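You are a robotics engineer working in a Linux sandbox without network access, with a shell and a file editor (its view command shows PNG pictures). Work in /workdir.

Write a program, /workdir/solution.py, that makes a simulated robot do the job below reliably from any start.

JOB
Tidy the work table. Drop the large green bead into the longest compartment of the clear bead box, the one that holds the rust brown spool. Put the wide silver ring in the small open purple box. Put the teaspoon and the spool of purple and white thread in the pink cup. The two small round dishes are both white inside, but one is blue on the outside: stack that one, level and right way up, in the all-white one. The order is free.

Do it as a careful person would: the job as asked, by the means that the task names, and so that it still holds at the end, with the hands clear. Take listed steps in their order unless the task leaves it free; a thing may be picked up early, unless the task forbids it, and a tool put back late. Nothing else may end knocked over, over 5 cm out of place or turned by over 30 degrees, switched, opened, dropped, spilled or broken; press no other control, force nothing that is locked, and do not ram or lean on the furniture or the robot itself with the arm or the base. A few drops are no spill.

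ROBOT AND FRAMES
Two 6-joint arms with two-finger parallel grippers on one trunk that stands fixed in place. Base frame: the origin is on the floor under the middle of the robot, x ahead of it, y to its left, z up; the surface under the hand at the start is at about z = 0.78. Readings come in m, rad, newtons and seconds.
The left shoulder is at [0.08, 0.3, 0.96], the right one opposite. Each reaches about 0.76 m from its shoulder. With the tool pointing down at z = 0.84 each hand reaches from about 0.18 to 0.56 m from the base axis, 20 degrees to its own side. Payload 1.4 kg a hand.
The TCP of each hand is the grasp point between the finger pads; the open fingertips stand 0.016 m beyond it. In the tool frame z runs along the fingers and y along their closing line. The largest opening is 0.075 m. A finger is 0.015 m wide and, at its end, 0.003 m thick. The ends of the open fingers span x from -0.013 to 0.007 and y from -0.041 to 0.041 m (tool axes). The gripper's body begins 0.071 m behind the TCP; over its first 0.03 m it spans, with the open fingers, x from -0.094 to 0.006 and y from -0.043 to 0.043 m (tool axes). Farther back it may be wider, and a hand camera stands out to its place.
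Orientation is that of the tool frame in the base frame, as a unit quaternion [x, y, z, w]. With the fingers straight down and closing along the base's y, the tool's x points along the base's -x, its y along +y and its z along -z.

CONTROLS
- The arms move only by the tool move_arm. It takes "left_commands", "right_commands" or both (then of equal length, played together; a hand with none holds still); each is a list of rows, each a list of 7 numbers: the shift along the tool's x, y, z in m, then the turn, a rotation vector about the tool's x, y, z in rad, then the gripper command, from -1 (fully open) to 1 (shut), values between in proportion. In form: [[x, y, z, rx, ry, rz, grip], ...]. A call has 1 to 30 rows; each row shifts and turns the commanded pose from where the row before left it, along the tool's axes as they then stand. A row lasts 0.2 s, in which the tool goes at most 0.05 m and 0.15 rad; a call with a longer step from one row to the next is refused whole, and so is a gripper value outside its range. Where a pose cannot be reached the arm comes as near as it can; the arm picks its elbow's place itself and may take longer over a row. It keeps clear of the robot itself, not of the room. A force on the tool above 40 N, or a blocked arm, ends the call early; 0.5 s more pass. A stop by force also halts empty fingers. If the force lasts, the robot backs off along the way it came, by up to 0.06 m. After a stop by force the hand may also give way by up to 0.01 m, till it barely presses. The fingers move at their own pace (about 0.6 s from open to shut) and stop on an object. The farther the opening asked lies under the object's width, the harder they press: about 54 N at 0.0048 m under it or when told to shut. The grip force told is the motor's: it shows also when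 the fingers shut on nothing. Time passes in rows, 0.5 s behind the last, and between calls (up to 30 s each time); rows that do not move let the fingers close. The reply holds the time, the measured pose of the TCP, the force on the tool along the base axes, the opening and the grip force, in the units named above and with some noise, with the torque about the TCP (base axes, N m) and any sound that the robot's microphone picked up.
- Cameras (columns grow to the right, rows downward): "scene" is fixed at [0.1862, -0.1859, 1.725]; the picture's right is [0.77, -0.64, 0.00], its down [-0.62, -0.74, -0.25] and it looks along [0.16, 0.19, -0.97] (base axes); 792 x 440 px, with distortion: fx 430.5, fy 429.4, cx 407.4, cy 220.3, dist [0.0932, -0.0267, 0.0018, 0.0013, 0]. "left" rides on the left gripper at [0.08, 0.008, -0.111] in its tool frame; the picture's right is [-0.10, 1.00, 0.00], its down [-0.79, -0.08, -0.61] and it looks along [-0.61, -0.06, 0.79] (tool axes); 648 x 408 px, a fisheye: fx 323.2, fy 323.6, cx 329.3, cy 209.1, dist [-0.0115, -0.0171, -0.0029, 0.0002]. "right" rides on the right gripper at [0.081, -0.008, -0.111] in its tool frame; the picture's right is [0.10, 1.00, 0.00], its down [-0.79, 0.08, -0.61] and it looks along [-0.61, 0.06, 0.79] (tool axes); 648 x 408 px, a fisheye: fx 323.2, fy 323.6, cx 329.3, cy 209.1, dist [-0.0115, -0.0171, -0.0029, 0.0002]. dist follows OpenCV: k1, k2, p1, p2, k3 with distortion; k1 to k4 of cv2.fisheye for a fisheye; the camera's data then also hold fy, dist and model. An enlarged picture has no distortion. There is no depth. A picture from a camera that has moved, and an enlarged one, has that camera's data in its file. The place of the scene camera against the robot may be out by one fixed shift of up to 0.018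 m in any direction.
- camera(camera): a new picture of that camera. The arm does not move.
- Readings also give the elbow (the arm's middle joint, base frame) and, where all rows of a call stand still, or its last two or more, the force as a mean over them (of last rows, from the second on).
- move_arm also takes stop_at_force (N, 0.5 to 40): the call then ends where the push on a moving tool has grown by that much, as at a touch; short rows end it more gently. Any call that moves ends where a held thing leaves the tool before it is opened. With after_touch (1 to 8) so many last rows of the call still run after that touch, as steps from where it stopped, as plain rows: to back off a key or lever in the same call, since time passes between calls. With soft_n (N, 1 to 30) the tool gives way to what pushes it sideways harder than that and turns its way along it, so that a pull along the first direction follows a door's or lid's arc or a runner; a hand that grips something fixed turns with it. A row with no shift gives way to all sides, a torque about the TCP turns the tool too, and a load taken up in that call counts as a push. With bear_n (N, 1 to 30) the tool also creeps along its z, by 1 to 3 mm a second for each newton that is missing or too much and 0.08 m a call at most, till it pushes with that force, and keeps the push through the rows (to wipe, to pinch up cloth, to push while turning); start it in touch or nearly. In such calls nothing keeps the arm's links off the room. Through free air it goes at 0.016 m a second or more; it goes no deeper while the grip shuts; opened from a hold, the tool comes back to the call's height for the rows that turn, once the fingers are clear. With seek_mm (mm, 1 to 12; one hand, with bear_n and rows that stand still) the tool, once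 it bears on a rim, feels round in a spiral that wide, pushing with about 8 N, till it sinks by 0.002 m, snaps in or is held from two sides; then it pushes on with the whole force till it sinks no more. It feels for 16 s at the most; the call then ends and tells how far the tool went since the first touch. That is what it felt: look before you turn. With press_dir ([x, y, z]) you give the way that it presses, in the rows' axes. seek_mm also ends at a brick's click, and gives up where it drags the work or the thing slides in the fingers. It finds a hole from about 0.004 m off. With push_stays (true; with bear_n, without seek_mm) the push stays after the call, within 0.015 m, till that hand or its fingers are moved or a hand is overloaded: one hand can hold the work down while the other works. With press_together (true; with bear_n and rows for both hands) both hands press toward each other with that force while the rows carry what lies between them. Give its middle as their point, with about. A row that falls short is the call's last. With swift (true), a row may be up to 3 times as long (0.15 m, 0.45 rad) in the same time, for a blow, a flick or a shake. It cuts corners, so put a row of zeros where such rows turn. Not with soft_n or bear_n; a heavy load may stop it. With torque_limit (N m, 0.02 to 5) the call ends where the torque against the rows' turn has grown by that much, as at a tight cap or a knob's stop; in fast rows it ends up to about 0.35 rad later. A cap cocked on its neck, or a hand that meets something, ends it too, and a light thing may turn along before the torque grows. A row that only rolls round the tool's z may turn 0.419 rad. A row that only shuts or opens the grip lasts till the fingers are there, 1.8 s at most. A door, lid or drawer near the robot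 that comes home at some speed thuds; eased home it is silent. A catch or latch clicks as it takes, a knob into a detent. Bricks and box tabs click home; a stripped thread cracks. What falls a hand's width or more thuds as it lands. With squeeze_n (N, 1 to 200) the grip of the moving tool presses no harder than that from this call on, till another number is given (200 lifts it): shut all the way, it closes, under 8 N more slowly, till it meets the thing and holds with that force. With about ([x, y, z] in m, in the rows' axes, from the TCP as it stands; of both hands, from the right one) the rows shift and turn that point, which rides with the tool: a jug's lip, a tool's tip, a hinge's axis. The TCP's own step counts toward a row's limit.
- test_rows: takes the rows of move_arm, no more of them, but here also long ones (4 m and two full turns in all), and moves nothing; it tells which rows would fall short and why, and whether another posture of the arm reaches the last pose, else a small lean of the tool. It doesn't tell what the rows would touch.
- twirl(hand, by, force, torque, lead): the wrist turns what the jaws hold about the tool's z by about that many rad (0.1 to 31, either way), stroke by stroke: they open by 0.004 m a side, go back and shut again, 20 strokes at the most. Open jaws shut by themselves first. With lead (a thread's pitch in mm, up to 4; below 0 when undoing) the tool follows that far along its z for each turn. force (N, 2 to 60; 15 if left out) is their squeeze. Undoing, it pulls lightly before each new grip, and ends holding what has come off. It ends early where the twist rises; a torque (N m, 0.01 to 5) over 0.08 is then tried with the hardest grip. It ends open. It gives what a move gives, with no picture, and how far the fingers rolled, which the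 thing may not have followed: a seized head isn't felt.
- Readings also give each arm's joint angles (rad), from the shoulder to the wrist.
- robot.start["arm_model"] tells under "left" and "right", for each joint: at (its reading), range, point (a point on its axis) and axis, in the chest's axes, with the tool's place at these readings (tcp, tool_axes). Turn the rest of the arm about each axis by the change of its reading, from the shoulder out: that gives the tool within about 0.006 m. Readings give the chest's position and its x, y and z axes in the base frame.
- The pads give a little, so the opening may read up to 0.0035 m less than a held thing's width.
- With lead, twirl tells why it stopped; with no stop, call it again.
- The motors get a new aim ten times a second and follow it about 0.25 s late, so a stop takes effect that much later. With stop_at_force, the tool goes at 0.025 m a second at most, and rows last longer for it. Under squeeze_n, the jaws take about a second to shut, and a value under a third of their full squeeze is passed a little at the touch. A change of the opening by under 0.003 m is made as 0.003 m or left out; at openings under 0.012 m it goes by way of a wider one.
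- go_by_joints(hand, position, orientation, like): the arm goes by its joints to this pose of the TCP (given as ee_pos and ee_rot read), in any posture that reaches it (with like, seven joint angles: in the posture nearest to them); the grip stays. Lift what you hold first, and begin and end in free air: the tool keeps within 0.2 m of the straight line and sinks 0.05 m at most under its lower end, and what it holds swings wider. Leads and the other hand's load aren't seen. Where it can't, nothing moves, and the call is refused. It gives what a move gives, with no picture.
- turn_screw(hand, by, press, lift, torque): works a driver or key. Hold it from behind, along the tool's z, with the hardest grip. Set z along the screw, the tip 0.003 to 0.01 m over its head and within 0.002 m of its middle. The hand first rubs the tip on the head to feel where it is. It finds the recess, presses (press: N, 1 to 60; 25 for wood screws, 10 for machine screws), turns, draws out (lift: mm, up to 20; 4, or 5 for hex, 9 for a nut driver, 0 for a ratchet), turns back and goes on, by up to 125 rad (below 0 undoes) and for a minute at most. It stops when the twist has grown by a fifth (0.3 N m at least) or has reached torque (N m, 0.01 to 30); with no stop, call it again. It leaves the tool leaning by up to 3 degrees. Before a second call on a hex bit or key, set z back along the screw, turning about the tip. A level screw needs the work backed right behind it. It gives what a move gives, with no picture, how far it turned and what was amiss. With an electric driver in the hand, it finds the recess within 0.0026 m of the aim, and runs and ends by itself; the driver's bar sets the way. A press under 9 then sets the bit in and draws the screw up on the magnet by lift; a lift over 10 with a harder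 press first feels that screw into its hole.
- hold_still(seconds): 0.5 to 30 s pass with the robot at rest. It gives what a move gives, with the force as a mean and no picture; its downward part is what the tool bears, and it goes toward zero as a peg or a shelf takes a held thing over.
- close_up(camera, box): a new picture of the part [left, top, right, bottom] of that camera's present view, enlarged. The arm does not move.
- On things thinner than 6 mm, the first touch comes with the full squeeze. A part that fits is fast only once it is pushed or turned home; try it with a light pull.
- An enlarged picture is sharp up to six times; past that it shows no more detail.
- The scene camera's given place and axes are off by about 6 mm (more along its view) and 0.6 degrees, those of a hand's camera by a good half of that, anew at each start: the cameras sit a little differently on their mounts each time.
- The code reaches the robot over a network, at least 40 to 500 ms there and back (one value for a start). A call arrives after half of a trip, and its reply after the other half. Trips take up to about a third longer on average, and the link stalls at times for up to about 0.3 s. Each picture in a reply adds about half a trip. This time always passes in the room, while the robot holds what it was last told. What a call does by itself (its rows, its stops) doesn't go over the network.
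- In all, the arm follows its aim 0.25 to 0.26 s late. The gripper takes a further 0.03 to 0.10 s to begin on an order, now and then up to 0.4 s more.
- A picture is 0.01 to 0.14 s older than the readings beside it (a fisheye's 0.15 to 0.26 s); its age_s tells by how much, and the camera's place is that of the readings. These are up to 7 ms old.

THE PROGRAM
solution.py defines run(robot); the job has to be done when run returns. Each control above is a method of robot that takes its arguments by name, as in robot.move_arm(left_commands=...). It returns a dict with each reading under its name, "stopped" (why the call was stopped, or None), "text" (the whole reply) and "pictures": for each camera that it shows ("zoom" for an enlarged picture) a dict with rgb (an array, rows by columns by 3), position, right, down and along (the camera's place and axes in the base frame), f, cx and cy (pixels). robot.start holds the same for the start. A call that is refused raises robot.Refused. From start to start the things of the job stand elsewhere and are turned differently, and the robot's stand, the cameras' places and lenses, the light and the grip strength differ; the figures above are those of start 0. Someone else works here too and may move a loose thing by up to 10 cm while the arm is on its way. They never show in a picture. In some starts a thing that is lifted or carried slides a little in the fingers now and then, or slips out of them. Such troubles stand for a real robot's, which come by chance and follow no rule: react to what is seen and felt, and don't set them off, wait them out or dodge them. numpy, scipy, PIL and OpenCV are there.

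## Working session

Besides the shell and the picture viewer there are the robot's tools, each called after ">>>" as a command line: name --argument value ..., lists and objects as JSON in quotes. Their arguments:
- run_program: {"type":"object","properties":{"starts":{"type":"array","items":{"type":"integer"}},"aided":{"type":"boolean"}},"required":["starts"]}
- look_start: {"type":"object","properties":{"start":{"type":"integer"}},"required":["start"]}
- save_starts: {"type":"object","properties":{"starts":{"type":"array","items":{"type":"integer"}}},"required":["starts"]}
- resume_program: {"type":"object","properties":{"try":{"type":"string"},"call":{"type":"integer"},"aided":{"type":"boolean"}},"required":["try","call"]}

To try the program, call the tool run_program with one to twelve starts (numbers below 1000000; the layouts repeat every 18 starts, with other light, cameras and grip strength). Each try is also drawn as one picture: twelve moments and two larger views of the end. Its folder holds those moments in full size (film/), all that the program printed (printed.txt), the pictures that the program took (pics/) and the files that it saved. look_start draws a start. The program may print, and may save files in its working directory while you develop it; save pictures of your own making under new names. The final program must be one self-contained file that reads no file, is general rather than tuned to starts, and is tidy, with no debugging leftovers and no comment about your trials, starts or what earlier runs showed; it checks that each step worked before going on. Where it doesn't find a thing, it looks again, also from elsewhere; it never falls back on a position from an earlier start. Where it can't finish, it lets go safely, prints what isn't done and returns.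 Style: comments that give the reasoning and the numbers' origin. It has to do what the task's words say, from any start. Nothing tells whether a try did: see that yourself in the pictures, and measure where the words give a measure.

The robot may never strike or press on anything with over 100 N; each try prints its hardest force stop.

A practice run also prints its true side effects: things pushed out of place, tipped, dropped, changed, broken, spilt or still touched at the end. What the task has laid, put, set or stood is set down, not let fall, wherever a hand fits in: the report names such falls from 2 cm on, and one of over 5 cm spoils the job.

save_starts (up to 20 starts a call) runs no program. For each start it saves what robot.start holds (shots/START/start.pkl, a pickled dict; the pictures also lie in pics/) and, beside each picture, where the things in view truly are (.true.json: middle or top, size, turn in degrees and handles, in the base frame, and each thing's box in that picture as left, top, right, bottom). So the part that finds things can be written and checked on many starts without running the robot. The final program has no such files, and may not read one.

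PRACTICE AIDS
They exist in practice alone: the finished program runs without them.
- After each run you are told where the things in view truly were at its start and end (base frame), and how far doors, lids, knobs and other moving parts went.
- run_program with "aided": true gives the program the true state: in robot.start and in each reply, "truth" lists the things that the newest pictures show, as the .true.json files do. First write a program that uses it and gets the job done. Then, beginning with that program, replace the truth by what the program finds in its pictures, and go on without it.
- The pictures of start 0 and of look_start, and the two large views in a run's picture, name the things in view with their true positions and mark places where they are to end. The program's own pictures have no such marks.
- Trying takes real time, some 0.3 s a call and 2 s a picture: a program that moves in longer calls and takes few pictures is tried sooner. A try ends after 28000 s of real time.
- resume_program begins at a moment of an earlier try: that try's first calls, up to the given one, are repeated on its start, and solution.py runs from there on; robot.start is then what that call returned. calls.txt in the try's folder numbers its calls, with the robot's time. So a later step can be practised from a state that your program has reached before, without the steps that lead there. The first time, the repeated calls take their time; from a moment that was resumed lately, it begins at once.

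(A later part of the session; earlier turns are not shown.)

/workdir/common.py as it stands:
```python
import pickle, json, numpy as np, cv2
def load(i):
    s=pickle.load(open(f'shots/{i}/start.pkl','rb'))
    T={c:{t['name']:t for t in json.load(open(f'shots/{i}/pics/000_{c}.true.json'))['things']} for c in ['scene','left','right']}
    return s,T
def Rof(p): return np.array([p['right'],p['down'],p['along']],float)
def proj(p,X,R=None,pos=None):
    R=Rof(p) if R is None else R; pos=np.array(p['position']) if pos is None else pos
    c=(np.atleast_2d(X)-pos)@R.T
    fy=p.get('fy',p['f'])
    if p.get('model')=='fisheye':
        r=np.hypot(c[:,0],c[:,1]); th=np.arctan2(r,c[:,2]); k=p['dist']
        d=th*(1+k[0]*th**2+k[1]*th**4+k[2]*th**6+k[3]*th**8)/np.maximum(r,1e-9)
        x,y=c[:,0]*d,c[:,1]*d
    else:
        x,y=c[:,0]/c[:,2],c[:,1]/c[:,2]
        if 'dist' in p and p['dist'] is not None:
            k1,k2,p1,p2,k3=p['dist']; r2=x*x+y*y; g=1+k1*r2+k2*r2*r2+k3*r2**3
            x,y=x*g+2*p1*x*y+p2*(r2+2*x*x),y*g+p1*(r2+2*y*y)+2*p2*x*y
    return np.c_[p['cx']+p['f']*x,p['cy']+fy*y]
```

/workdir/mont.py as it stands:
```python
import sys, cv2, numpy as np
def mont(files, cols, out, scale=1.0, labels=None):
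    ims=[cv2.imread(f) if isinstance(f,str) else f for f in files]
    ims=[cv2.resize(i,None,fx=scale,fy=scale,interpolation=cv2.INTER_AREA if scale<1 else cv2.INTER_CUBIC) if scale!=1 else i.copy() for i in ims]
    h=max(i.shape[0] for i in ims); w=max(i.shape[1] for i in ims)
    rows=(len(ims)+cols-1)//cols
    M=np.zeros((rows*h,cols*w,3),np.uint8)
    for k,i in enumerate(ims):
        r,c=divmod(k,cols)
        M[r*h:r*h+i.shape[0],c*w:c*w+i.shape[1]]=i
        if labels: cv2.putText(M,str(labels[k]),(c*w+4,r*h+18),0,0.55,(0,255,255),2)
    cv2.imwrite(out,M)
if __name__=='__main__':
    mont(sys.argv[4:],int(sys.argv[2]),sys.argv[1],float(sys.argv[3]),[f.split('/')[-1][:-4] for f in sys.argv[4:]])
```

```bash
cd /workdir; ls runs/002_start0 runs/002_start0/pics; cut -c1-330 runs/002_start0/printed.txt | grep -v -E "^(right_|chest|left_(torque|elbow))" | head -120; head -50 runs/002_start0/calls.txt | cut -c1-150 | head -12
```

```text
runs/002_start0:
calls.txt
film
film.png
pics
printed.txt
solution.py

runs/002_start0/pics:
000_left.json
000_left.png
000_right.json
000_right.png
000_scene.json
000_scene.png
001_zoom.json
001_zoom.png
002_zoom.json
002_zoom.png
003_zoom.json
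003_zoom.png
004_zoom.json
004_zoom.png
035_left.json
035_left.png
036_zoom.json
036_zoom.png
038_zoom.json
038_zoom.png
041_right.json
041_right.png
['Refused', 'start']
dict_keys(['stopped', 'text', 't', 'left_ee_pos', 'left_ee_rot', 'left_ft_force', 'left_torque', 'left_opening', 'left_grip_force', 'left_joint angles', 'left_elbow', 'right_ee_pos', 'right_ee_rot', 'right_ft_force', 'right_torque', 'right_opening', 'right_grip_force', 'right_joint angles', 'right_elbow', 'chest position', 'ches
dict_keys(['stopped', 'text', '4.95 times; it has an f, cx and cy of its own', 'truth', 'pictures'])
4.95 times; it has an f, cx and cy of its own
{'zoom': {'position': array([ 0.1862, -0.1859,  1.725 ]), 'right': array([ 0.7664, -0.6424,  0.    ]), 'down': array([-0.6224, -0.7425, -0.2474]), 'along': array([ 0.1589,  0.1896, -0.9689]), 'f': 2130.6, 'cx': 100.5, 'cy': 854.2, 'age_s': 0.028, 'rgb': (441, 792, 3)}}
dict_keys(['stopped', 'text', '5.95 times; it has an f, cx and cy of its own', 'truth', 'pictures'])
5.95 times; it has an f, cx and cy of its own
{'zoom': {'position': array([ 0.1862, -0.1859,  1.725 ]), 'right': array([ 0.7664, -0.6424,  0.    ]), 'down': array([-0.6224, -0.7425, -0.2474]), 'along': array([ 0.1589,  0.1896, -0.9689]), 'f': 2561.2, 'cx': 605.3, 'cy': 371.1, 'age_s': 0.015, 'rgb': (441, 792, 3)}}
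dict_keys(['stopped', 'text', '6.03 times; it has an f, cx and cy of its own', 'truth', 'pictures'])
6.03 times; it has an f, cx and cy of its own
{'zoom': {'position': array([ 0.1862, -0.1859,  1.725 ]), 'right': array([ 0.7664, -0.6424,  0.    ]), 'down': array([-0.6224, -0.7425, -0.2474]), 'along': array([ 0.1589,  0.1896, -0.9689]), 'f': 2596.8, 'cx': 147.0, 'cy': 448.4, 'age_s': 0.025, 'rgb': (441, 792, 3)}}
dict_keys(['stopped', 'text', '5.97 times; it has an f, cx and cy of its own', 'truth', 'pictures'])
5.97 times; it has an f, cx and cy of its own
{'zoom': {'position': array([ 0.1862, -0.1859,  1.725 ]), 'right': array([ 0.7664, -0.6424,  0.    ]), 'down': array([-0.6224, -0.7425, -0.2474]), 'along': array([ 0.1589,  0.1896, -0.9689]), 'f': 2572.1, 'cx': -470.3, 'cy': 508.1, 'age_s': 0.035, 'rgb': (441, 792, 3)}}
t: 2.5
left_ee_pos: [0.3965, 0.3, 0.9827]
left_ee_rot: [0.005, 1.0, 0.003, -0.004]
left_ft_force: [-2.4, -0.3, -3.2]
left_opening: 0.075
left_grip_force: 0.1
left_joint angles: [0.003, 0.436, 0.0, 1.283, 1.431, 1.578, -0.005]
left joints allow a turn about the tool's z of: [2.094, -2.094]
dict_keys(['stopped', 'text', 't', 'left_ee_pos', 'left_ee_rot', 'left_ft_force', 'left_torque', 'left_opening', 'left_grip_force', 'left_joint angles', 'left_elbow', 'right_ee_pos', 'right_ee_rot', 'right_ft_force', 'right_torque', 'right_opening', 'right_grip_force', 'right_joint angles', 'right_elbow', "left joints allow a tu
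up t 2.5 L [0.3965, 0.3, 0.9827] [0.005, 1.0, 0.003, -0.004] F [-2.4, -0.3, -3.2] R [0.3979, -0.3009, 0.8848] [0.0, 1.0, 0.003, 0.002] F [-0.4, -0.3, -1.3] pics [] None
still t 3.3 L [0.3966, 0.2997, 0.9826] [0.005, 1.0, 0.003, -0.004] F [-1.3, -0.5, -2.2] R [0.3979, -0.3009, 0.8848] [0.0, 1.0, 0.003, 0.002] F [-0.5, 0.5, -1.1] pics [] None
still t 4.1 L [0.3966, 0.2997, 0.9827] [0.005, 1.0, 0.003, -0.004] F [-1.6, -0.1, -1.5] R [0.3979, -0.3009, 0.8848] [0.0, 1.0, 0.003, 0.002] F [0.1, 0.5, -0.6] pics [] None
still t 5.0 L [0.3967, 0.2997, 0.9827] [0.005, 1.0, 0.003, -0.004] F [-1.7, -0.9, -2.0] R [0.3979, -0.3009, 0.8848] [0.0, 1.0, 0.003, 0.002] F [-0.9, -0.6, 0.6] pics [] None
2mm t 5.8 L [0.3985, 0.2994, 0.9842] [0.005, 1.0, 0.003, 0.0] F [-2.8, -0.1, -1.5] R [0.3979, -0.3009, 0.8848] [0.0, 1.0, 0.003, 0.002] F [0.5, -0.2, -0.8] pics [] None
2mm t 6.7 L [0.4008, 0.2996, 0.9878] [0.005, 1.0, 0.004, 0.004] F [-4.6, 0.3, -1.2] R [0.3979, -0.3009, 0.8848] [0.0, 1.0, 0.003, 0.002] F [0.8, 0.0, 0.3] pics [] None
2mm t 7.5 L [0.4013, 0.2993, 0.9865] [0.005, 1.0, 0.004, 0.003] F [-4.9, 0.3, -1.9] R [0.3979, -0.3009, 0.8848] [0.0, 1.0, 0.003, 0.002] F [0.3, -0.7, 0.1] pics [] None
2mm t 8.3 L [0.4042, 0.2995, 0.9869] [0.005, 1.0, 0.004, 0.003] F [-7.1, 0.9, -3.6] R [0.3979, -0.3008, 0.8848] [0.0, 1.0, 0.003, 0.002] F [-0.4, -0.4, -0.5] pics [] None
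2mm t 9.2 L [0.4062, 0.2997, 0.9867] [0.005, 1.0, 0.004, 0.003] F [-5.6, -0.7, -1.7] R [0.3979, -0.3008, 0.8848] [0.0, 1.0, 0.003, 0.002] F [0.1, -0.7, 0.1] pics [] None
2mm t 10.0 L [0.4081, 0.2991, 0.9869] [0.005, 1.0, 0.004, 0.003] F [-4.7, -0.7, -2.5] R [0.3979, -0.3008, 0.8848] [0.0, 1.0, 0.003, 0.002] F [0.5, 0.3, 0.3] pics [] None
-2mm t 10.9 L [0.4082, 0.2989, 0.987] [0.006, 1.0, 0.004, 0.004] F [1.7, 0.3, 0.5] R [0.3979, -0.3009, 0.8848] [0.0, 1.0, 0.003, 0.002] F [0.1, 0.1, 0.7] pics [] None
-2mm t 11.7 L [0.4059, 0.2995, 0.9845] [0.005, 1.0, 0.003, -0.001] F [3.8, 0.2, 1.7] R [0.3979, -0.3008, 0.8848] [0.0, 1.0, 0.003, 0.002] F [0.0, 0.6, 0.2] pics [] None
-2mm t 12.6 L [0.4036, 0.2993, 0.9826] [0.005, 1.0, 0.004, -0.005] F [4.0, 0.0, 1.8] R [0.3979, -0.3008, 0.8848] [0.0, 1.0, 0.003, 0.002] F [-0.9, -0.2, -0.1] pics [] None
-2mm t 13.4 L [0.401, 0.2989, 0.9819] [0.006, 1.0, 0.004, -0.006] F [1.0, 0.6, 0.0] R [0.3979, -0.3008, 0.8848] [0.0, 1.0, 0.003, 0.002] F [-0.7, -0.1, -0.6] pics [] None
-2mm t 14.2 L [0.4, 0.2995, 0.9826] [0.005, 1.0, 0.004, -0.005] F [4.6, -0.3, 2.2] R [0.3979, -0.3008, 0.8848] [0.0, 1.0, 0.003, 0.002] F [0.0, -0.7, 0.0] pics [] None
-2mm t 15.1 L [0.398, 0.2995, 0.9831] [0.005, 1.0, 0.004, -0.005] F [6.3, 0.1, 2.4] R [0.3979, -0.3008, 0.8848] [0.0, 1.0, 0.003, 0.002] F [0.4, -0.7, -0.1] pics [] None
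y2mm t 15.9 L [0.3976, 0.3001, 0.9826] [0.004, 1.0, 0.004, -0.005] F [2.8, -0.5, 1.4] R [0.3979, -0.3008, 0.8848] [0.0, 1.0, 0.003, 0.002] F [0.8, 0.0, 0.7] pics [] None
y2mm t 16.8 L [0.3979, 0.3016, 0.9828] [0.003, 1.0, 0.004, -0.005] F [3.5, -0.6, 1.2] R [0.3979, -0.3008, 0.8848] [0.0, 1.0, 0.003, 0.002] F [0.7, 0.4, -0.1] pics [] None
y2mm t 17.6 L [0.3977, 0.3033, 0.9829] [0.003, 1.0, 0.004, -0.005] F [3.6, -0.4, 1.3] R [0.3979, -0.3008, 0.8848] [0.0, 1.0, 0.003, 0.002] F [-0.1, -0.3, -0.4] pics [] None
y2mm t 18.4 L [0.3977, 0.3053, 0.9828] [0.003, 1.0, 0.004, -0.005] F [3.4, -1.6, 2.5] R [0.3979, -0.3008, 0.8848] [0.0, 1.0, 0.003, 0.002] F [0.2, -0.1, 0.7] pics [] None
z2mm t 19.3 L [0.3978, 0.3054, 0.9813] [0.003, 1.0, 0.004, -0.006] F [4.8, 0.4, 1.6] R [0.3979, -0.3008, 0.8848] [0.0, 1.0, 0.003, 0.002] F [-0.2, 0.0, 0.2] pics [] None
z2mm t 20.1 L [0.3966, 0.306, 0.9799] [0.003, 1.0, 0.003, -0.006] F [4.5, -0.5, 1.7] R [0.3979, -0.3008, 0.8848] [0.0, 1.0, 0.003, 0.002] F [0.4, 1.1, 0.2] pics [] None
z2mm t 21.0 L [0.3971, 0.3061, 0.9775] [0.003, 1.0, 0.003, -0.005] F [5.2, -1.2, 2.0] R [0.3979, -0.3008, 0.8848] [0.0, 1.0, 0.003, 0.002] F [-0.3, -0.1, 0.1] pics [] None
z2mm t 21.8 L [0.3972, 0.3063, 0.9747] [0.003, 1.0, 0.003, -0.005] F [4.5, -1.2, 0.7] R [0.3979, -0.3008, 0.8848] [0.0, 1.0, 0.003, 0.002] F [0.1, -1.0, -0.5] pics [] None
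t: 23.4
left_ee_pos: [0.3972, 0.3063, 0.9747]
left_ee_rot: [0.003, 1.0, 0.003, -0.005]
left_ft_force: [4.5, -1.5, 0.9]
left_mean force: [4.59, -0.66, 1.37]
left_opening: 0.075
left_grip_force: 0.1
left_joint angles: [-0.012, 0.438, 0.0, 1.311, 1.403, 1.578, -0.017]
dict_keys(['stopped', 'text', 't', 'left_ee_pos', 'left_ee_rot', 'left_ft_force', 'left_mean force', 'left_torque', 'left_opening', 'left_grip_force', 'left_joint angles', 'left_elbow', 'right_ee_pos', 'right_ee_rot', 'right_ft_force', 'right_mean force', 'right_torque', 'right_opening', 'right_grip_force', 'right_joint angles',
{'stopped': None, 'text': 'left hand would fall short: row 1 (row 1: joint 4 at its end (1 is at the shoulder); short by 0.248 m and 0.0 rad; no clear posture reaches the last pose from here)', 'left hand would fall short': 'row 1 (row 1: joint 4 at its end (1 is at the shoulder); short by 0.248 m and 0.0 rad; no clear posture r
taken
dict_keys(['stopped', 'text', 'taken', 'truth', 'pictures'])
{'zoom': {'position': array([0.3175, 0.3134, 1.0877]), 'right': array([0.1036, 0.9946, 0.0056]), 'down': array([ 0.7925, -0.0859,  0.6037]), 'along': array([ 0.601 , -0.058 , -0.7972]), 'f': 893.1, 'cx': 321.5, 'cy': 351.6, 'age_s': 0.234, 'rgb': (648, 648, 3)}}
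t: 25.2
left_ee_pos: [0.3971, 0.3065, 0.9743]
left_ee_rot: [0.005, 1.0, 0.004, -0.006]
left_ft_force: [4.2, -0.4, 0.6]
left_mean force: [4.75, -0.58, 1.08]
left_opening: 0.0
left_grip_force: 40.1
left_joint angles: [-0.012, 0.438, 0.0, 1.314, 1.401, 1.578, -0.023]
left joints allow a turn about the tool's z of: [2.094, -2.094]
r t 27.9 L [0.397, 0.3067, 0.9743] [0.005, 1.0, 0.004, -0.006] F [4.3, -1.1, 0.6] R [0.4456, -0.1519, 0.95] [-0.003, 1.0, 0.003, -0.009] F [-9.7, -2.8, -3.9] pics [] None
1 0.1 s close_up
2 0.3 s close_up
3 0.5 s close_up
4 0.7 s close_up
5 2.5 s move_arm
6 3.3 s move_arm
7 4.1 s move_arm
8 5.0 s move_arm
9 5.8 s move_arm
10 6.7 s move_arm
11 7.5 s move_arm
12 8.3 s move_arm
```

```bash
cd /workdir; P=runs/002_start0/pics; python3 mont.py v/a.png 2 1.0 $P/001_zoom.png $P/002_zoom.png $P/003_zoom.png $P/004_zoom.png;  python3 mont.py v/b.png 3 0.8 $P/036_zoom.png $P/038_zoom.png $P/041_right.png
```

```text
(no output)
```

View /workdir/v/a.png

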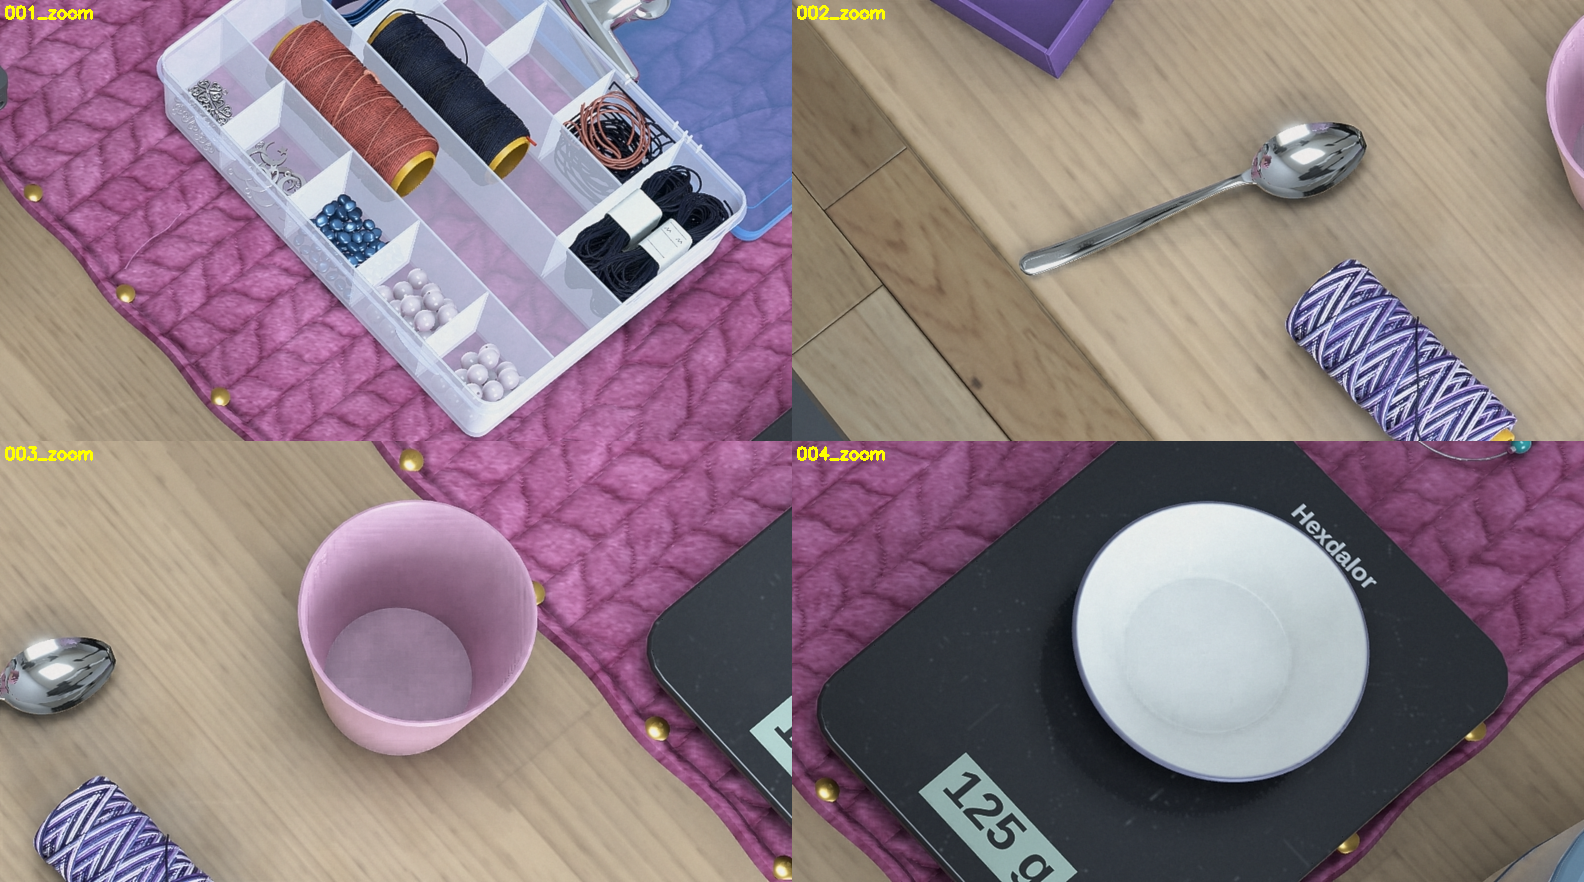

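View /workdir/v/b.png

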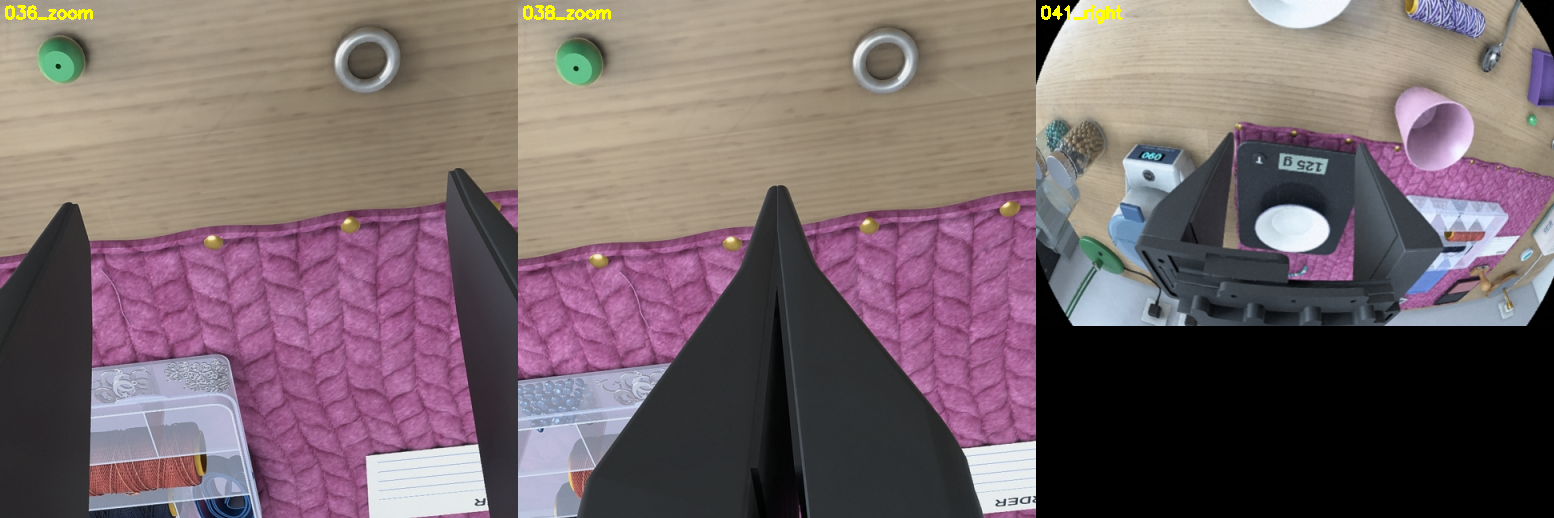

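```bash
cd /workdir; mkdir -p src; cat > src/k0.py <<'E'
import numpy as np, pickle, time, cv2
from scipy.spatial.transform import Rotation as Rot
UP=np.array([0,0,1.0])
def unit(v): v=np.asarray(v,float); return v/np.linalg.norm(v)
def rotv(v): return Rot.from_rotvec(v).as_matrix()
def wrap(a): return (a+np.pi)%(2*np.pi)-np.pi
def tool(yaw=0,tilt=0,roll=0):
    """yaw: heading of -x tool; tilt>0: fingers lean to the heading (camera low)"""
    return rotv([0,0,yaw])@rotv([0,-tilt,0])@np.diag([-1.,1,-1])@rotv([0,0,roll])
class Kin:
    def __init__(s,m,chest):
        idx=[0,1,3,4,5,6]
        s.q0=np.array(m['at'])[idx]; s.lim=np.array(m['range'])[idx]
        s.pt=np.array(m['point'])[idx]+chest; s.ax=np.array([unit(m['axis'][i]) for i in idx])
        s.p0=np.array(m['tcp'])+chest; s.R0=Rot.from_matrix(np.array(m['tool_axes']).T).as_matrix()
    def fk(s,q,jac=False):
        R=np.eye(3); t=np.zeros(3); P=[];A=[]
        for i in range(6):
            P.append(R@s.pt[i]+t); A.append(R@s.ax[i])
            Ri=rotv(s.ax[i]*(q[i]-s.q0[i])); t=t+R@(s.pt[i]-Ri@s.pt[i]); R=R@Ri
        p=R@s.p0+t
        if jac: return p,R@s.R0,np.array([np.r_[np.cross(a,p-c),a] for a,c in zip(A,P)]).T
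        return p,R@s.R0
    def ik(s,p,R,q=None):
        q=s.q0.copy() if q is None else q.copy()
        for k in range(200):
            a,B,J=s.fk(q,True); e=np.r_[p-a,Rot.from_matrix(R@B.T).as_rotvec()]
            if np.abs(e).max()<1e-5: return q
            d=np.linalg.solve(J.T@J+1e-4*np.eye(6),J.T@e); d*=min(1,0.3/np.abs(d).max())
            q=np.clip(q+d,s.lim[:,0]+.01,s.lim[:,1]-.01)
        return None
class Arm:
    def __init__(s,robot,side,st):
        s.robot=robot; s.side=side; s.st=st; s.kin=Kin(robot.start['arm_model'][side],np.array(robot.start['chest position'])); s.grip=-1
    @property
    def p(s): return np.array(s.st['r'][s.side+'_ee_pos'])
    @property
    def R(s): return Rot.from_quat(s.st['r'][s.side+'_ee_rot']).as_matrix()
    @property
    def q(s): return np.array(s.st['r'][s.side+'_joint angles'])[[0,1,3,4,5,6]]
    def play(s,poses,start=None,**kw):
        p,R=start or (s.p,s.R); rows=[]
        for a,B in poses:
            n=int(max(1,np.ceil(np.linalg.norm(a-p)/0.04),np.ceil(Rot.from_matrix(R.T@B).magnitude()/0.14)))
            w=Rot.from_matrix(R.T@B).as_rotvec()/n; d=(a-p)/n
            for k in range(n):
                rows.append([*map(float,R.T@d),*map(float,w),s.grip]); R=R@rotv(w)
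            p=a
        for k in range(0,len(rows),30):
            s.st['r']=r=s.robot.move_arm(**{s.side+'_commands':rows[k:k+30]},**kw)
            if r['stopped']: print('STOP',r['stopped']); break
    def line(s,p,R=None,**kw): s.play([(np.array(p,float),s.R if R is None else R)],**kw)
    def joint(s,p,R):
        q=s.kin.ik(np.array(p,float),R,s.q)
        if q is None: print('no ik',p); return False
        n=int(np.ceil(np.abs(q-s.q).max()/0.08))+1; q0=s.q
        s.play([s.kin.fk(q0+(q-q0)*k/n) for k in range(1,n+1)],s.kin.fk(q0))
        print('joint',np.round(q,2),'err',np.round((s.p-p)*1000,1),np.round(np.degrees(Rot.from_matrix(s.R@R.T).as_rotvec()),1),'fk',np.round((s.kin.fk(s.q)[0]-s.p)*1000,1),'F',s.st['r'][s.side+'_ft_force'])
        return True
    def setgrip(s,g,**kw):
        s.grip=g; s.st['r']=s.robot.move_arm(**{s.side+'_commands':[[0,0,0,0,0,0,g]]},**kw)
def proj(p,X):
    c=(np.atleast_2d(X)-p['position'])@np.array([p['right'],p['down'],p['along']]).T
    fy=p.get('fy',p['f'])
    if p.get('model')=='fisheye':
        r=np.hypot(c[:,0],c[:,1]); th=np.arctan2(r,c[:,2]); k=p['dist']
        d=th*(1+k[0]*th**2+k[1]*th**4+k[2]*th**6+k[3]*th**8)/np.maximum(r,1e-9)
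        x,y=c[:,0]*d,c[:,1]*d
    else:
        x,y=c[:,0]/c[:,2],c[:,1]/c[:,2]
        if 'dist' in p:
            k1,k2,p1,p2,k3=p['dist']; r2=x*x+y*y; g=1+k1*r2+k2*r2*r2+k3*r2**3
            x,y=x*g+2*p1*x*y+p2*(r2+2*x*x),y*g+p1*(r2+2*y*y)+2*p2*x*y
    return np.c_[p['cx']+p['f']*x,p['cy']+fy*y]
LOG=[]
def zoom(robot,st,cam,X,rad,tag):
    if cam=='scene': p=robot.start['pictures']['scene']
    else:
        r=robot.camera(camera=cam); p=r['pictures'][cam]; LOG.append((tag+'_full',cam,p,{k:v for k,v in st['r'].items() if k!='pictures'},r.get('truth')))
    u,v=proj(p,X)[0]; w=p['f']*rad/np.linalg.norm(np.array(X)-p['position'])
    H,W=p['rgb'].shape[:2]
    try: r=robot.close_up(camera=cam,box=[int(max(0,u-w)),int(max(0,v-w)),int(min(W,u+w)),int(min(H,v+w))])
    except robot.Refused as e: print('refused',tag,e); return
    LOG.append((tag,cam,r['pictures']['zoom'],{k:v for k,v in st['r'].items() if k!='pictures'},r.get('truth')))
E
cat src/k0.py > solution.py; cat >> solution.py <<'E'
def run(robot):
    st={'r':robot.start}; L=Arm(robot,'left',st); R=Arm(robot,'right',st)
    D=np.radians
    R.line(R.p+[0,0,0.08]); R.joint([0.25,-0.55,0.97],tool(D(-50)))
    L.line(L.p+[0,0,0.08])
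    # gripper seen from above in three rolls
    for nm,roll in [('camup',0),('side',D(90))]:
        Rt=tool(D(90),D(-85),roll)
        if not L.joint([0.42,0.0,1.1],Rt): 
            Rt=tool(D(90),D(-85),-roll); L.joint([0.42,0.0,1.1],Rt)
        for g in (-1,1):
            L.setgrip(g); zoom(robot,st,'scene',L.p-L.R[:,2]*0.08,0.16,f'{nm}{g}'); zoom(robot,st,'scene',L.p-L.R[:,2]*0.03,0.07,f'{nm}{g}z')
    L.setgrip(-1)
    L.joint([0.35,0.3,0.97],tool())
    # low side views
    T={t['name']:t for t in robot.start['truth']}
    c=np.array([0.374,-0.335,0.792])
    L.joint([0.25,0.55,0.97],tool(D(50)))
    R.joint([0.36,-0.3,0.95],tool()); zoom(robot,st,'right',c,0.08,'dishtop')
    R.joint([0.56,-0.19,0.97],tool(D(10),D(40)))
    R.line([0.58,-0.185,0.87]); zoom(robot,st,'right',[0.708,-0.185,0.814],0.08,'bluedish')
    R.line([0.56,-0.19,0.97])
    R.joint([0.25,-0.55,0.97],tool(D(-50)))
    L.joint([0.36,0.12,0.97],tool(D(0),D(40)))
    L.line([0.38,0.12,0.86]); zoom(robot,st,'left',[0.47,0.104,0.787],0.09,'spoon'); zoom(robot,st,'left',[0.386,0.006,0.818],0.07,'cup')
    L.line([0.38,0.12,0.97])
    L.joint([0.6,0.08,0.95],tool(D(-10),D(40)))
    zoom(robot,st,'left',[0.71,0.1,0.80],0.14,'box')
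    L.line([0.62,0.08,0.87]); zoom(robot,st,'left',[0.71,0.1,0.80],0.14,'box2')
    L.line([0.6,0.08,0.95])
    pickle.dump(LOG,open('log.pkl','wb'))
E
```

```text
(no output)
```

>>> run_program --starts '[15]' --aided true

```text
start 15: the program ran to its end; ended at 54 s after 42 calls; force stops 0; side effects: none; picture: runs/003_start15/film.png
truly, at the start (base frame, m): large green ceramic bead middle [0.514, 0.074, 0.787], turned -24.0 degrees; long cell of the bead box top [0.71, 0.1, 0.786], turned -90.0 degrees; wide silver ring middle [0.378, 0.309, 0.783], turned 52.0 degrees; flat bracelet box middle [0.395, 0.224, 0.793], turned 94.0 degrees; bead spoon middle [0.47, 0.104, 0.787], turned -90.0 degrees; weighing cup middle [0.386, 0.006, 0.818], turned 154.0 degrees; spool of purple and white waxed thread middle [0.423, -0.129, 0.799], turned 178.0 degrees; dish for finished pieces middle [0.708, -0.185, 0.814], turned -90.0 degrees; trinket dish middle [0.374, -0.335, 0.792], turned 14.0 degrees; bead scale tare button middle [0.604, -0.24, 0.803], slid to -0.0 (shut 0.0, open 0.002); start key of the ultrasonic cleaner middle [0.633, -0.39, 0.831], slid to -0.0 (shut 0.0, open 0.002); silver flower link middle [0.661, 0.207, 0.787], turned -10.0 degrees; silver flower link middle [0.659, 0.199, 0.789], turned -114.0 degrees; silver flower link middle [0.658, 0.185, 0.787], turned -48.0 degrees; silver flower link middle [0.672, 0.206, 0.788], turned -42.0 degrees; silver flower link middle [0.669, 0.195, 0.788], turned -70.0 degrees
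truly, at the end (base frame, m): large green ceramic bead middle [0.514, 0.074, 0.787], turned -24.0 degrees; long cell of the bead box top [0.71, 0.1, 0.786], turned -90.0 degrees; wide silver ring middle [0.378, 0.309, 0.783], turned 52.0 degrees; flat bracelet box middle [0.395, 0.224, 0.793], turned 94.0 degrees; bead spoon middle [0.47, 0.104, 0.787], turned -90.0 degrees; weighing cup middle [0.386, 0.006, 0.818], turned 154.0 degrees; spool of purple and white waxed thread middle [0.423, -0.129, 0.799], turned 178.0 degrees; dish for finished pieces middle [0.708, -0.185, 0.814], turned -90.0 degrees; trinket dish middle [0.374, -0.335, 0.792], turned 14.0 degrees; pale pink glass bead middle [0.667, 0.053, 0.799], turned 92.0 degrees; pale pink glass bead middle [0.655, 0.063, 0.791], turned 128.0 degrees; peacock blue pearl middle [0.654, 0.086, 0.788], turned 72.0 degrees; peacock blue pearl middle [0.654, 0.079, 0.788], turned 111.0 degrees; peacock blue pearl middle [0.654, 0.092, 0.788], turned 159.0 degrees; peacock blue pearl middle [0.661, 0.094, 0.791], turned -133.0 degrees; peacock blue pearl middle [0.654, 0.098, 0.789], turned 163.0 degrees
truly, parts that move: bead scale tare button slides from 0 (shut) to 2 (open) mm: -0 at the start, -0 to -0 on the way, -0 at the end; start key of the ultrasonic cleaner slides from 0 (shut) to 2 (open) mm: -0 at the start, -0 to -0 on the way, -0 at the end; start key of the UV lamp slides from 0 (shut) to 2 (open) mm: -0 at the start, -0 to -0 on the way, -0 at the end; lid of the ultrasonic cleaner turns from 0 (shut) to 102 (open) degrees: -0 at the start, -0 to -0 on the way, -0 at the end
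joint [-0.91  0.33  1.48  1.33  1.57 -0.04] err [0.9 0.6 2. ] [ 0.3 -0.5  0.1] fk [ 0.5 -0.2  0.1] F [-3.0, 3.7, -2.9]
no ik [0.42, 0.0, 1.1]
no ik [0.42, 0.0, 1.1]
joint [ 0.32  0.36  1.74 -0.26  0.33  1.31] err [4.3 0.7 3. ] [ 0.2 -0.8  0.6] fk [-0.3 -0.6 -0.4] F [5.4, 0.0, 0.8]
joint [-0.    0.24  1.6   1.31  1.57 -0.  ] err [ 0.5 -2.3 -1.7] [-0.5  0.1 -0.5] fk [-0.1 -0.  -0.1] F [-3.3, 0.0, -2.2]
joint [-0.92  0.33  1.48  1.33  1.57 -0.04] err [ 1.5 -0.3  5.4] [ 0.6 -0.4  0.1] fk [-0.2 -0.  -0.1] F [-1.2, -3.3, -2.2]
joint [0.   0.28 1.62 1.24 1.57 0.  ] err [-0.4  0.4 -0.7] [0.3 0.2 0.1] fk [ 0.4 -0.3  0.1] F [6.5, 0.7, 0.8]
joint [0.22 0.47 1.39 0.58 1.6  0.04] err [-4.2  0.2  4.4] [-0.3  0.   0.5] fk [-0.1 -0.  -0.8] F [-4.1, -1.8, -2.0]
joint [-0.91  0.33  1.48  1.33  1.57 -0.04] err [-0.5  3.3 -2.4] [ 0.6 -0.  -0.2] fk [-0.3  0.  -0.3] F [2.3, -1.5, -1.9]
joint [ 0.67 -0.08  2.03  0.61  1.98  0.55] err [-1.7  1.2 -0.3] [-0.3  0.4 -0.6] fk [ 0.  -0.   0.4] F [3.2, -2.5, 2.3]
joint [0.42 0.82 0.89 0.74 1.73 0.19] err [-0.3 -0.6 12.8] [-0.6 -1.1  0.7] fk [-0.  -0.3  0.3] F [-13.0, 5.1, -3.9]
```

```bash
cd /workdir; ls runs/003_start15; python3 -c "
import pickle,cv2
from mont import mont
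L=pickle.load(open('runs/003_start15/log.pkl','rb'))
for l in L: print(l[0],l[2]['rgb'].shape, round(l[2]['f']))
d={l[0]:l[2]['rgb'][...,::-1].copy() for l in L}
k=['side-1','side1z','side-1z']
mont([d[a] for a in k],3,'v/a.png',0.8,k)
k=['dishtop','bluedish','spoon','cup','box','box2']
mont([d[a] for a in k],3,'v/b.png',0.85,k)
"
```

```text
calls.txt
film
film.png
log.pkl
pics
printed.txt
solution.py
camup-1 (441, 792, 3) 1161
camup-1z (441, 792, 3) 2797
camup1 (441, 792, 3) 1161
camup1z (441, 792, 3) 2797
side-1 (441, 792, 3) 1013
side-1z (441, 792, 3) 2307
side1 (441, 792, 3) 1014
side1z (441, 792, 3) 2331
dishtop_full (408, 648, 3) 323
dishtop (648, 648, 3) 898
bluedish_full (408, 648, 3) 323
bluedish (648, 648, 3) 962
spoon_full (408, 648, 3) 323
spoon (648, 648, 3) 705
cup_full (408, 648, 3) 323
cup (648, 648, 3) 280
box_full (408, 648, 3) 323
box (648, 648, 3) 533
box2_full (408, 648, 3) 323
box2 (648, 648, 3) 378
```

View /workdir/v/a.png

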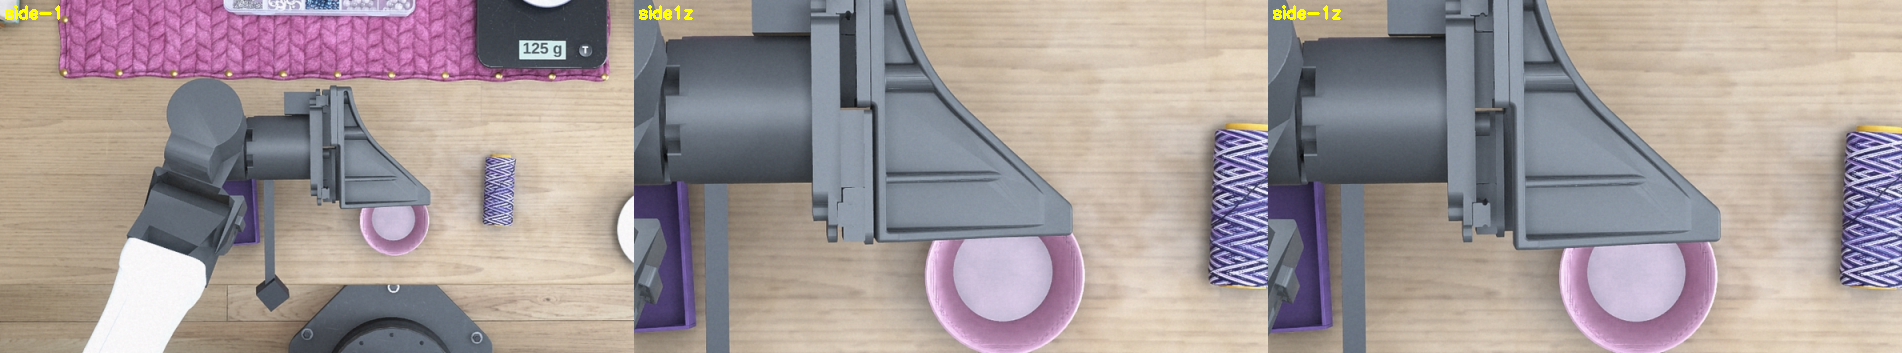

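View /workdir/v/b.png

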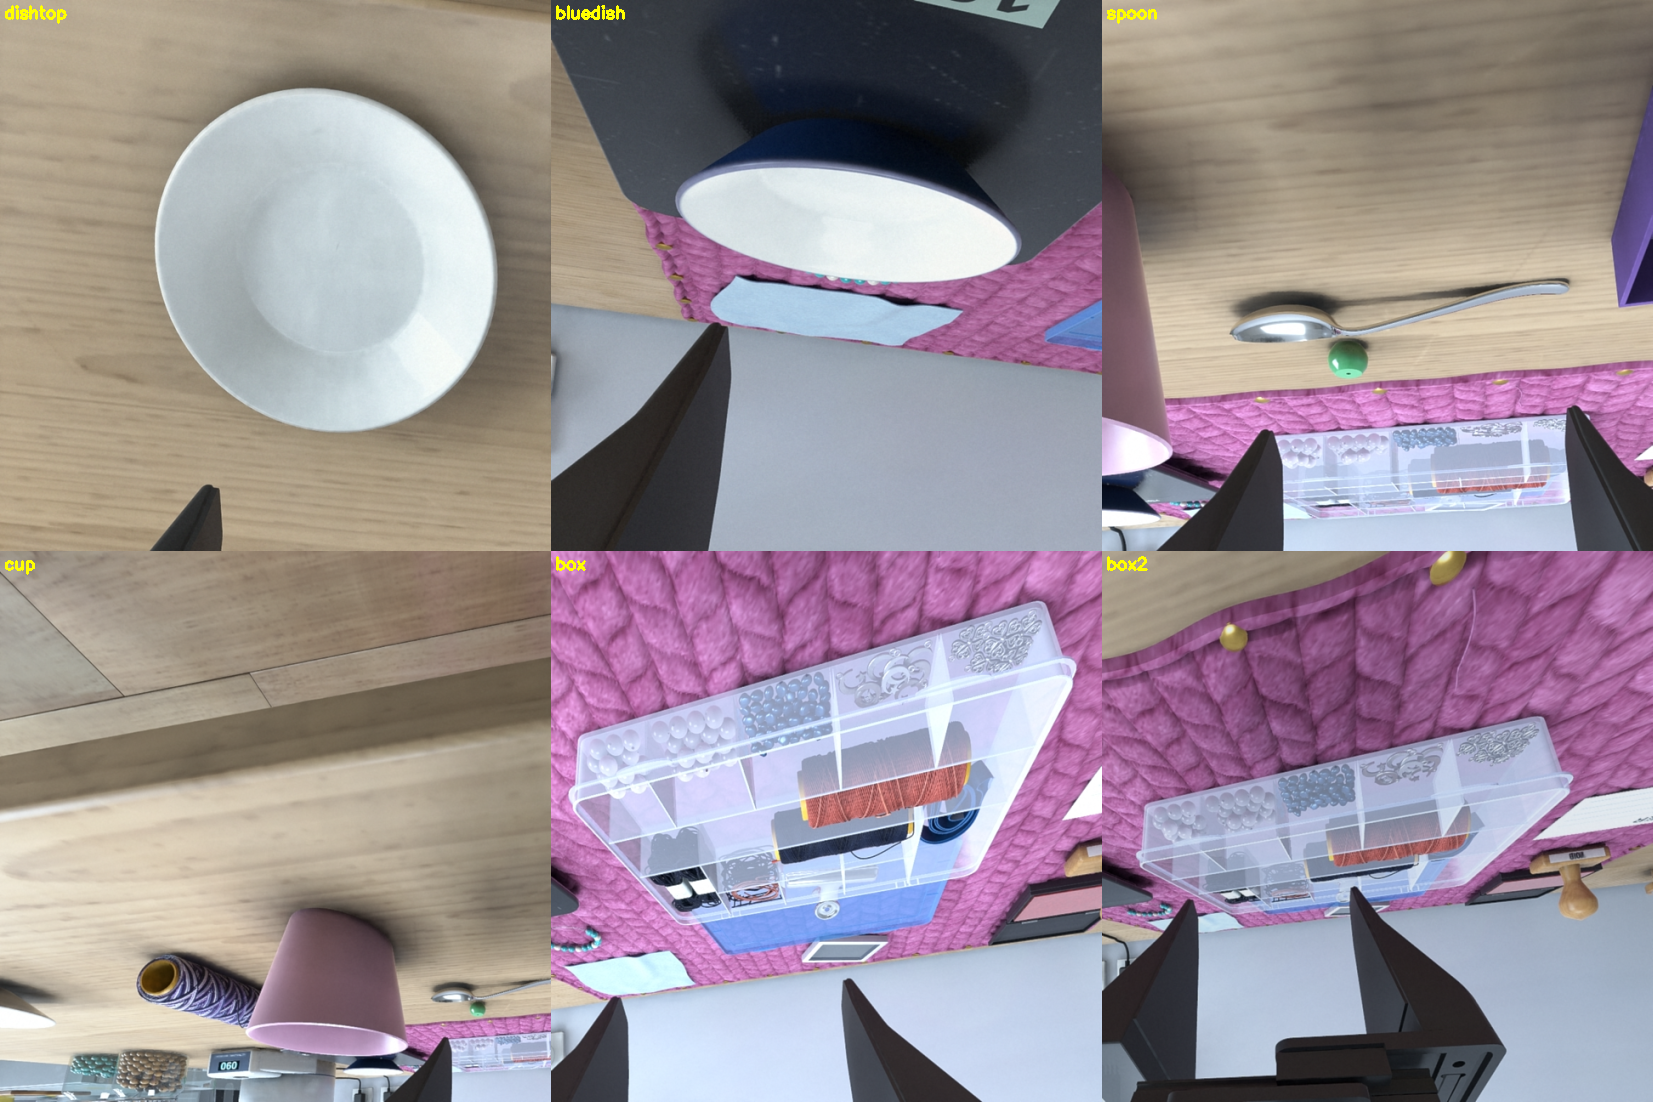

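```bash
cd /workdir; cat > t1.py <<'E'
import pickle,cv2,numpy as np
from common import *
from scipy.spatial.transform import Rotation as Rot
L={l[0]:l for l in pickle.load(open('runs/003_start15/log.pkl','rb'))}
def rect(p,o,ex,ey,xr,yr,res):
    X,Y=np.meshgrid(np.arange(*xr,res),np.arange(*yr,res))
    P=o+X.reshape(-1,1)*ex+Y.reshape(-1,1)*ey
    uv=proj(p,P).astype(np.float32).reshape(*X.shape,2)
    im=cv2.remap(p['rgb'][...,::-1].copy(),uv[...,0],uv[...,1],cv2.INTER_CUBIC)
    g=im.copy()
    for x in np.arange(np.ceil(xr[0]*50)/50,xr[1],0.02):
        u=int(round((x-xr[0])/res)); cv2.line(g,(u,0),(u,9999),(0,255,255),1); cv2.putText(im,f'{x*1000:.0f}',(u+2,12),0,0.4,(0,0,255),1)
    for y in np.arange(np.ceil(yr[0]*50)/50,yr[1],0.02):
        v=int(round((y-yr[0])/res)); cv2.line(g,(0,v),(9999,v),(0,255,255),1); cv2.putText(im,f'{y*1000:.0f}',(2,v-2),0,0.4,(0,0,255),1)
    return cv2.addWeighted(im,0.75,g,0.25,0)
if __name__=='__main__':
    _,_,p,r,_=L['side1']
    R=Rot.from_quat(r['left_ee_rot']).as_matrix(); o=np.array(r['left_ee_pos']); print(R.round(2))
    a=rect(p,o,R[:,2],R[:,0],(-0.3,0.05),(-0.13,0.13),0.0004)
    _,_,p,r,_=L['spoon']
    b=rect(p,np.array([0.47,0.104,0.78]),np.array([0,1,0]),np.array([0,0,-1]),(-0.09,0.09),(-0.04,0.03),0.00025)
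    _,_,p,r,_=L['bluedish']
    c=rect(p,np.array([0.708,-0.185,0.802]),np.array([0,1,0]),np.array([0,0,-1]),(-0.09,0.09),(-0.05,0.04),0.00025)
    bc=np.vstack([b,c]); 
    from mont import mont
    mont([a,bc],2,'v/a.png')
E
python3 t1.py
```

```text
[[-1.    0.    0.01]
 [-0.01  0.09 -1.  ]
 [-0.   -1.   -0.09]]
```

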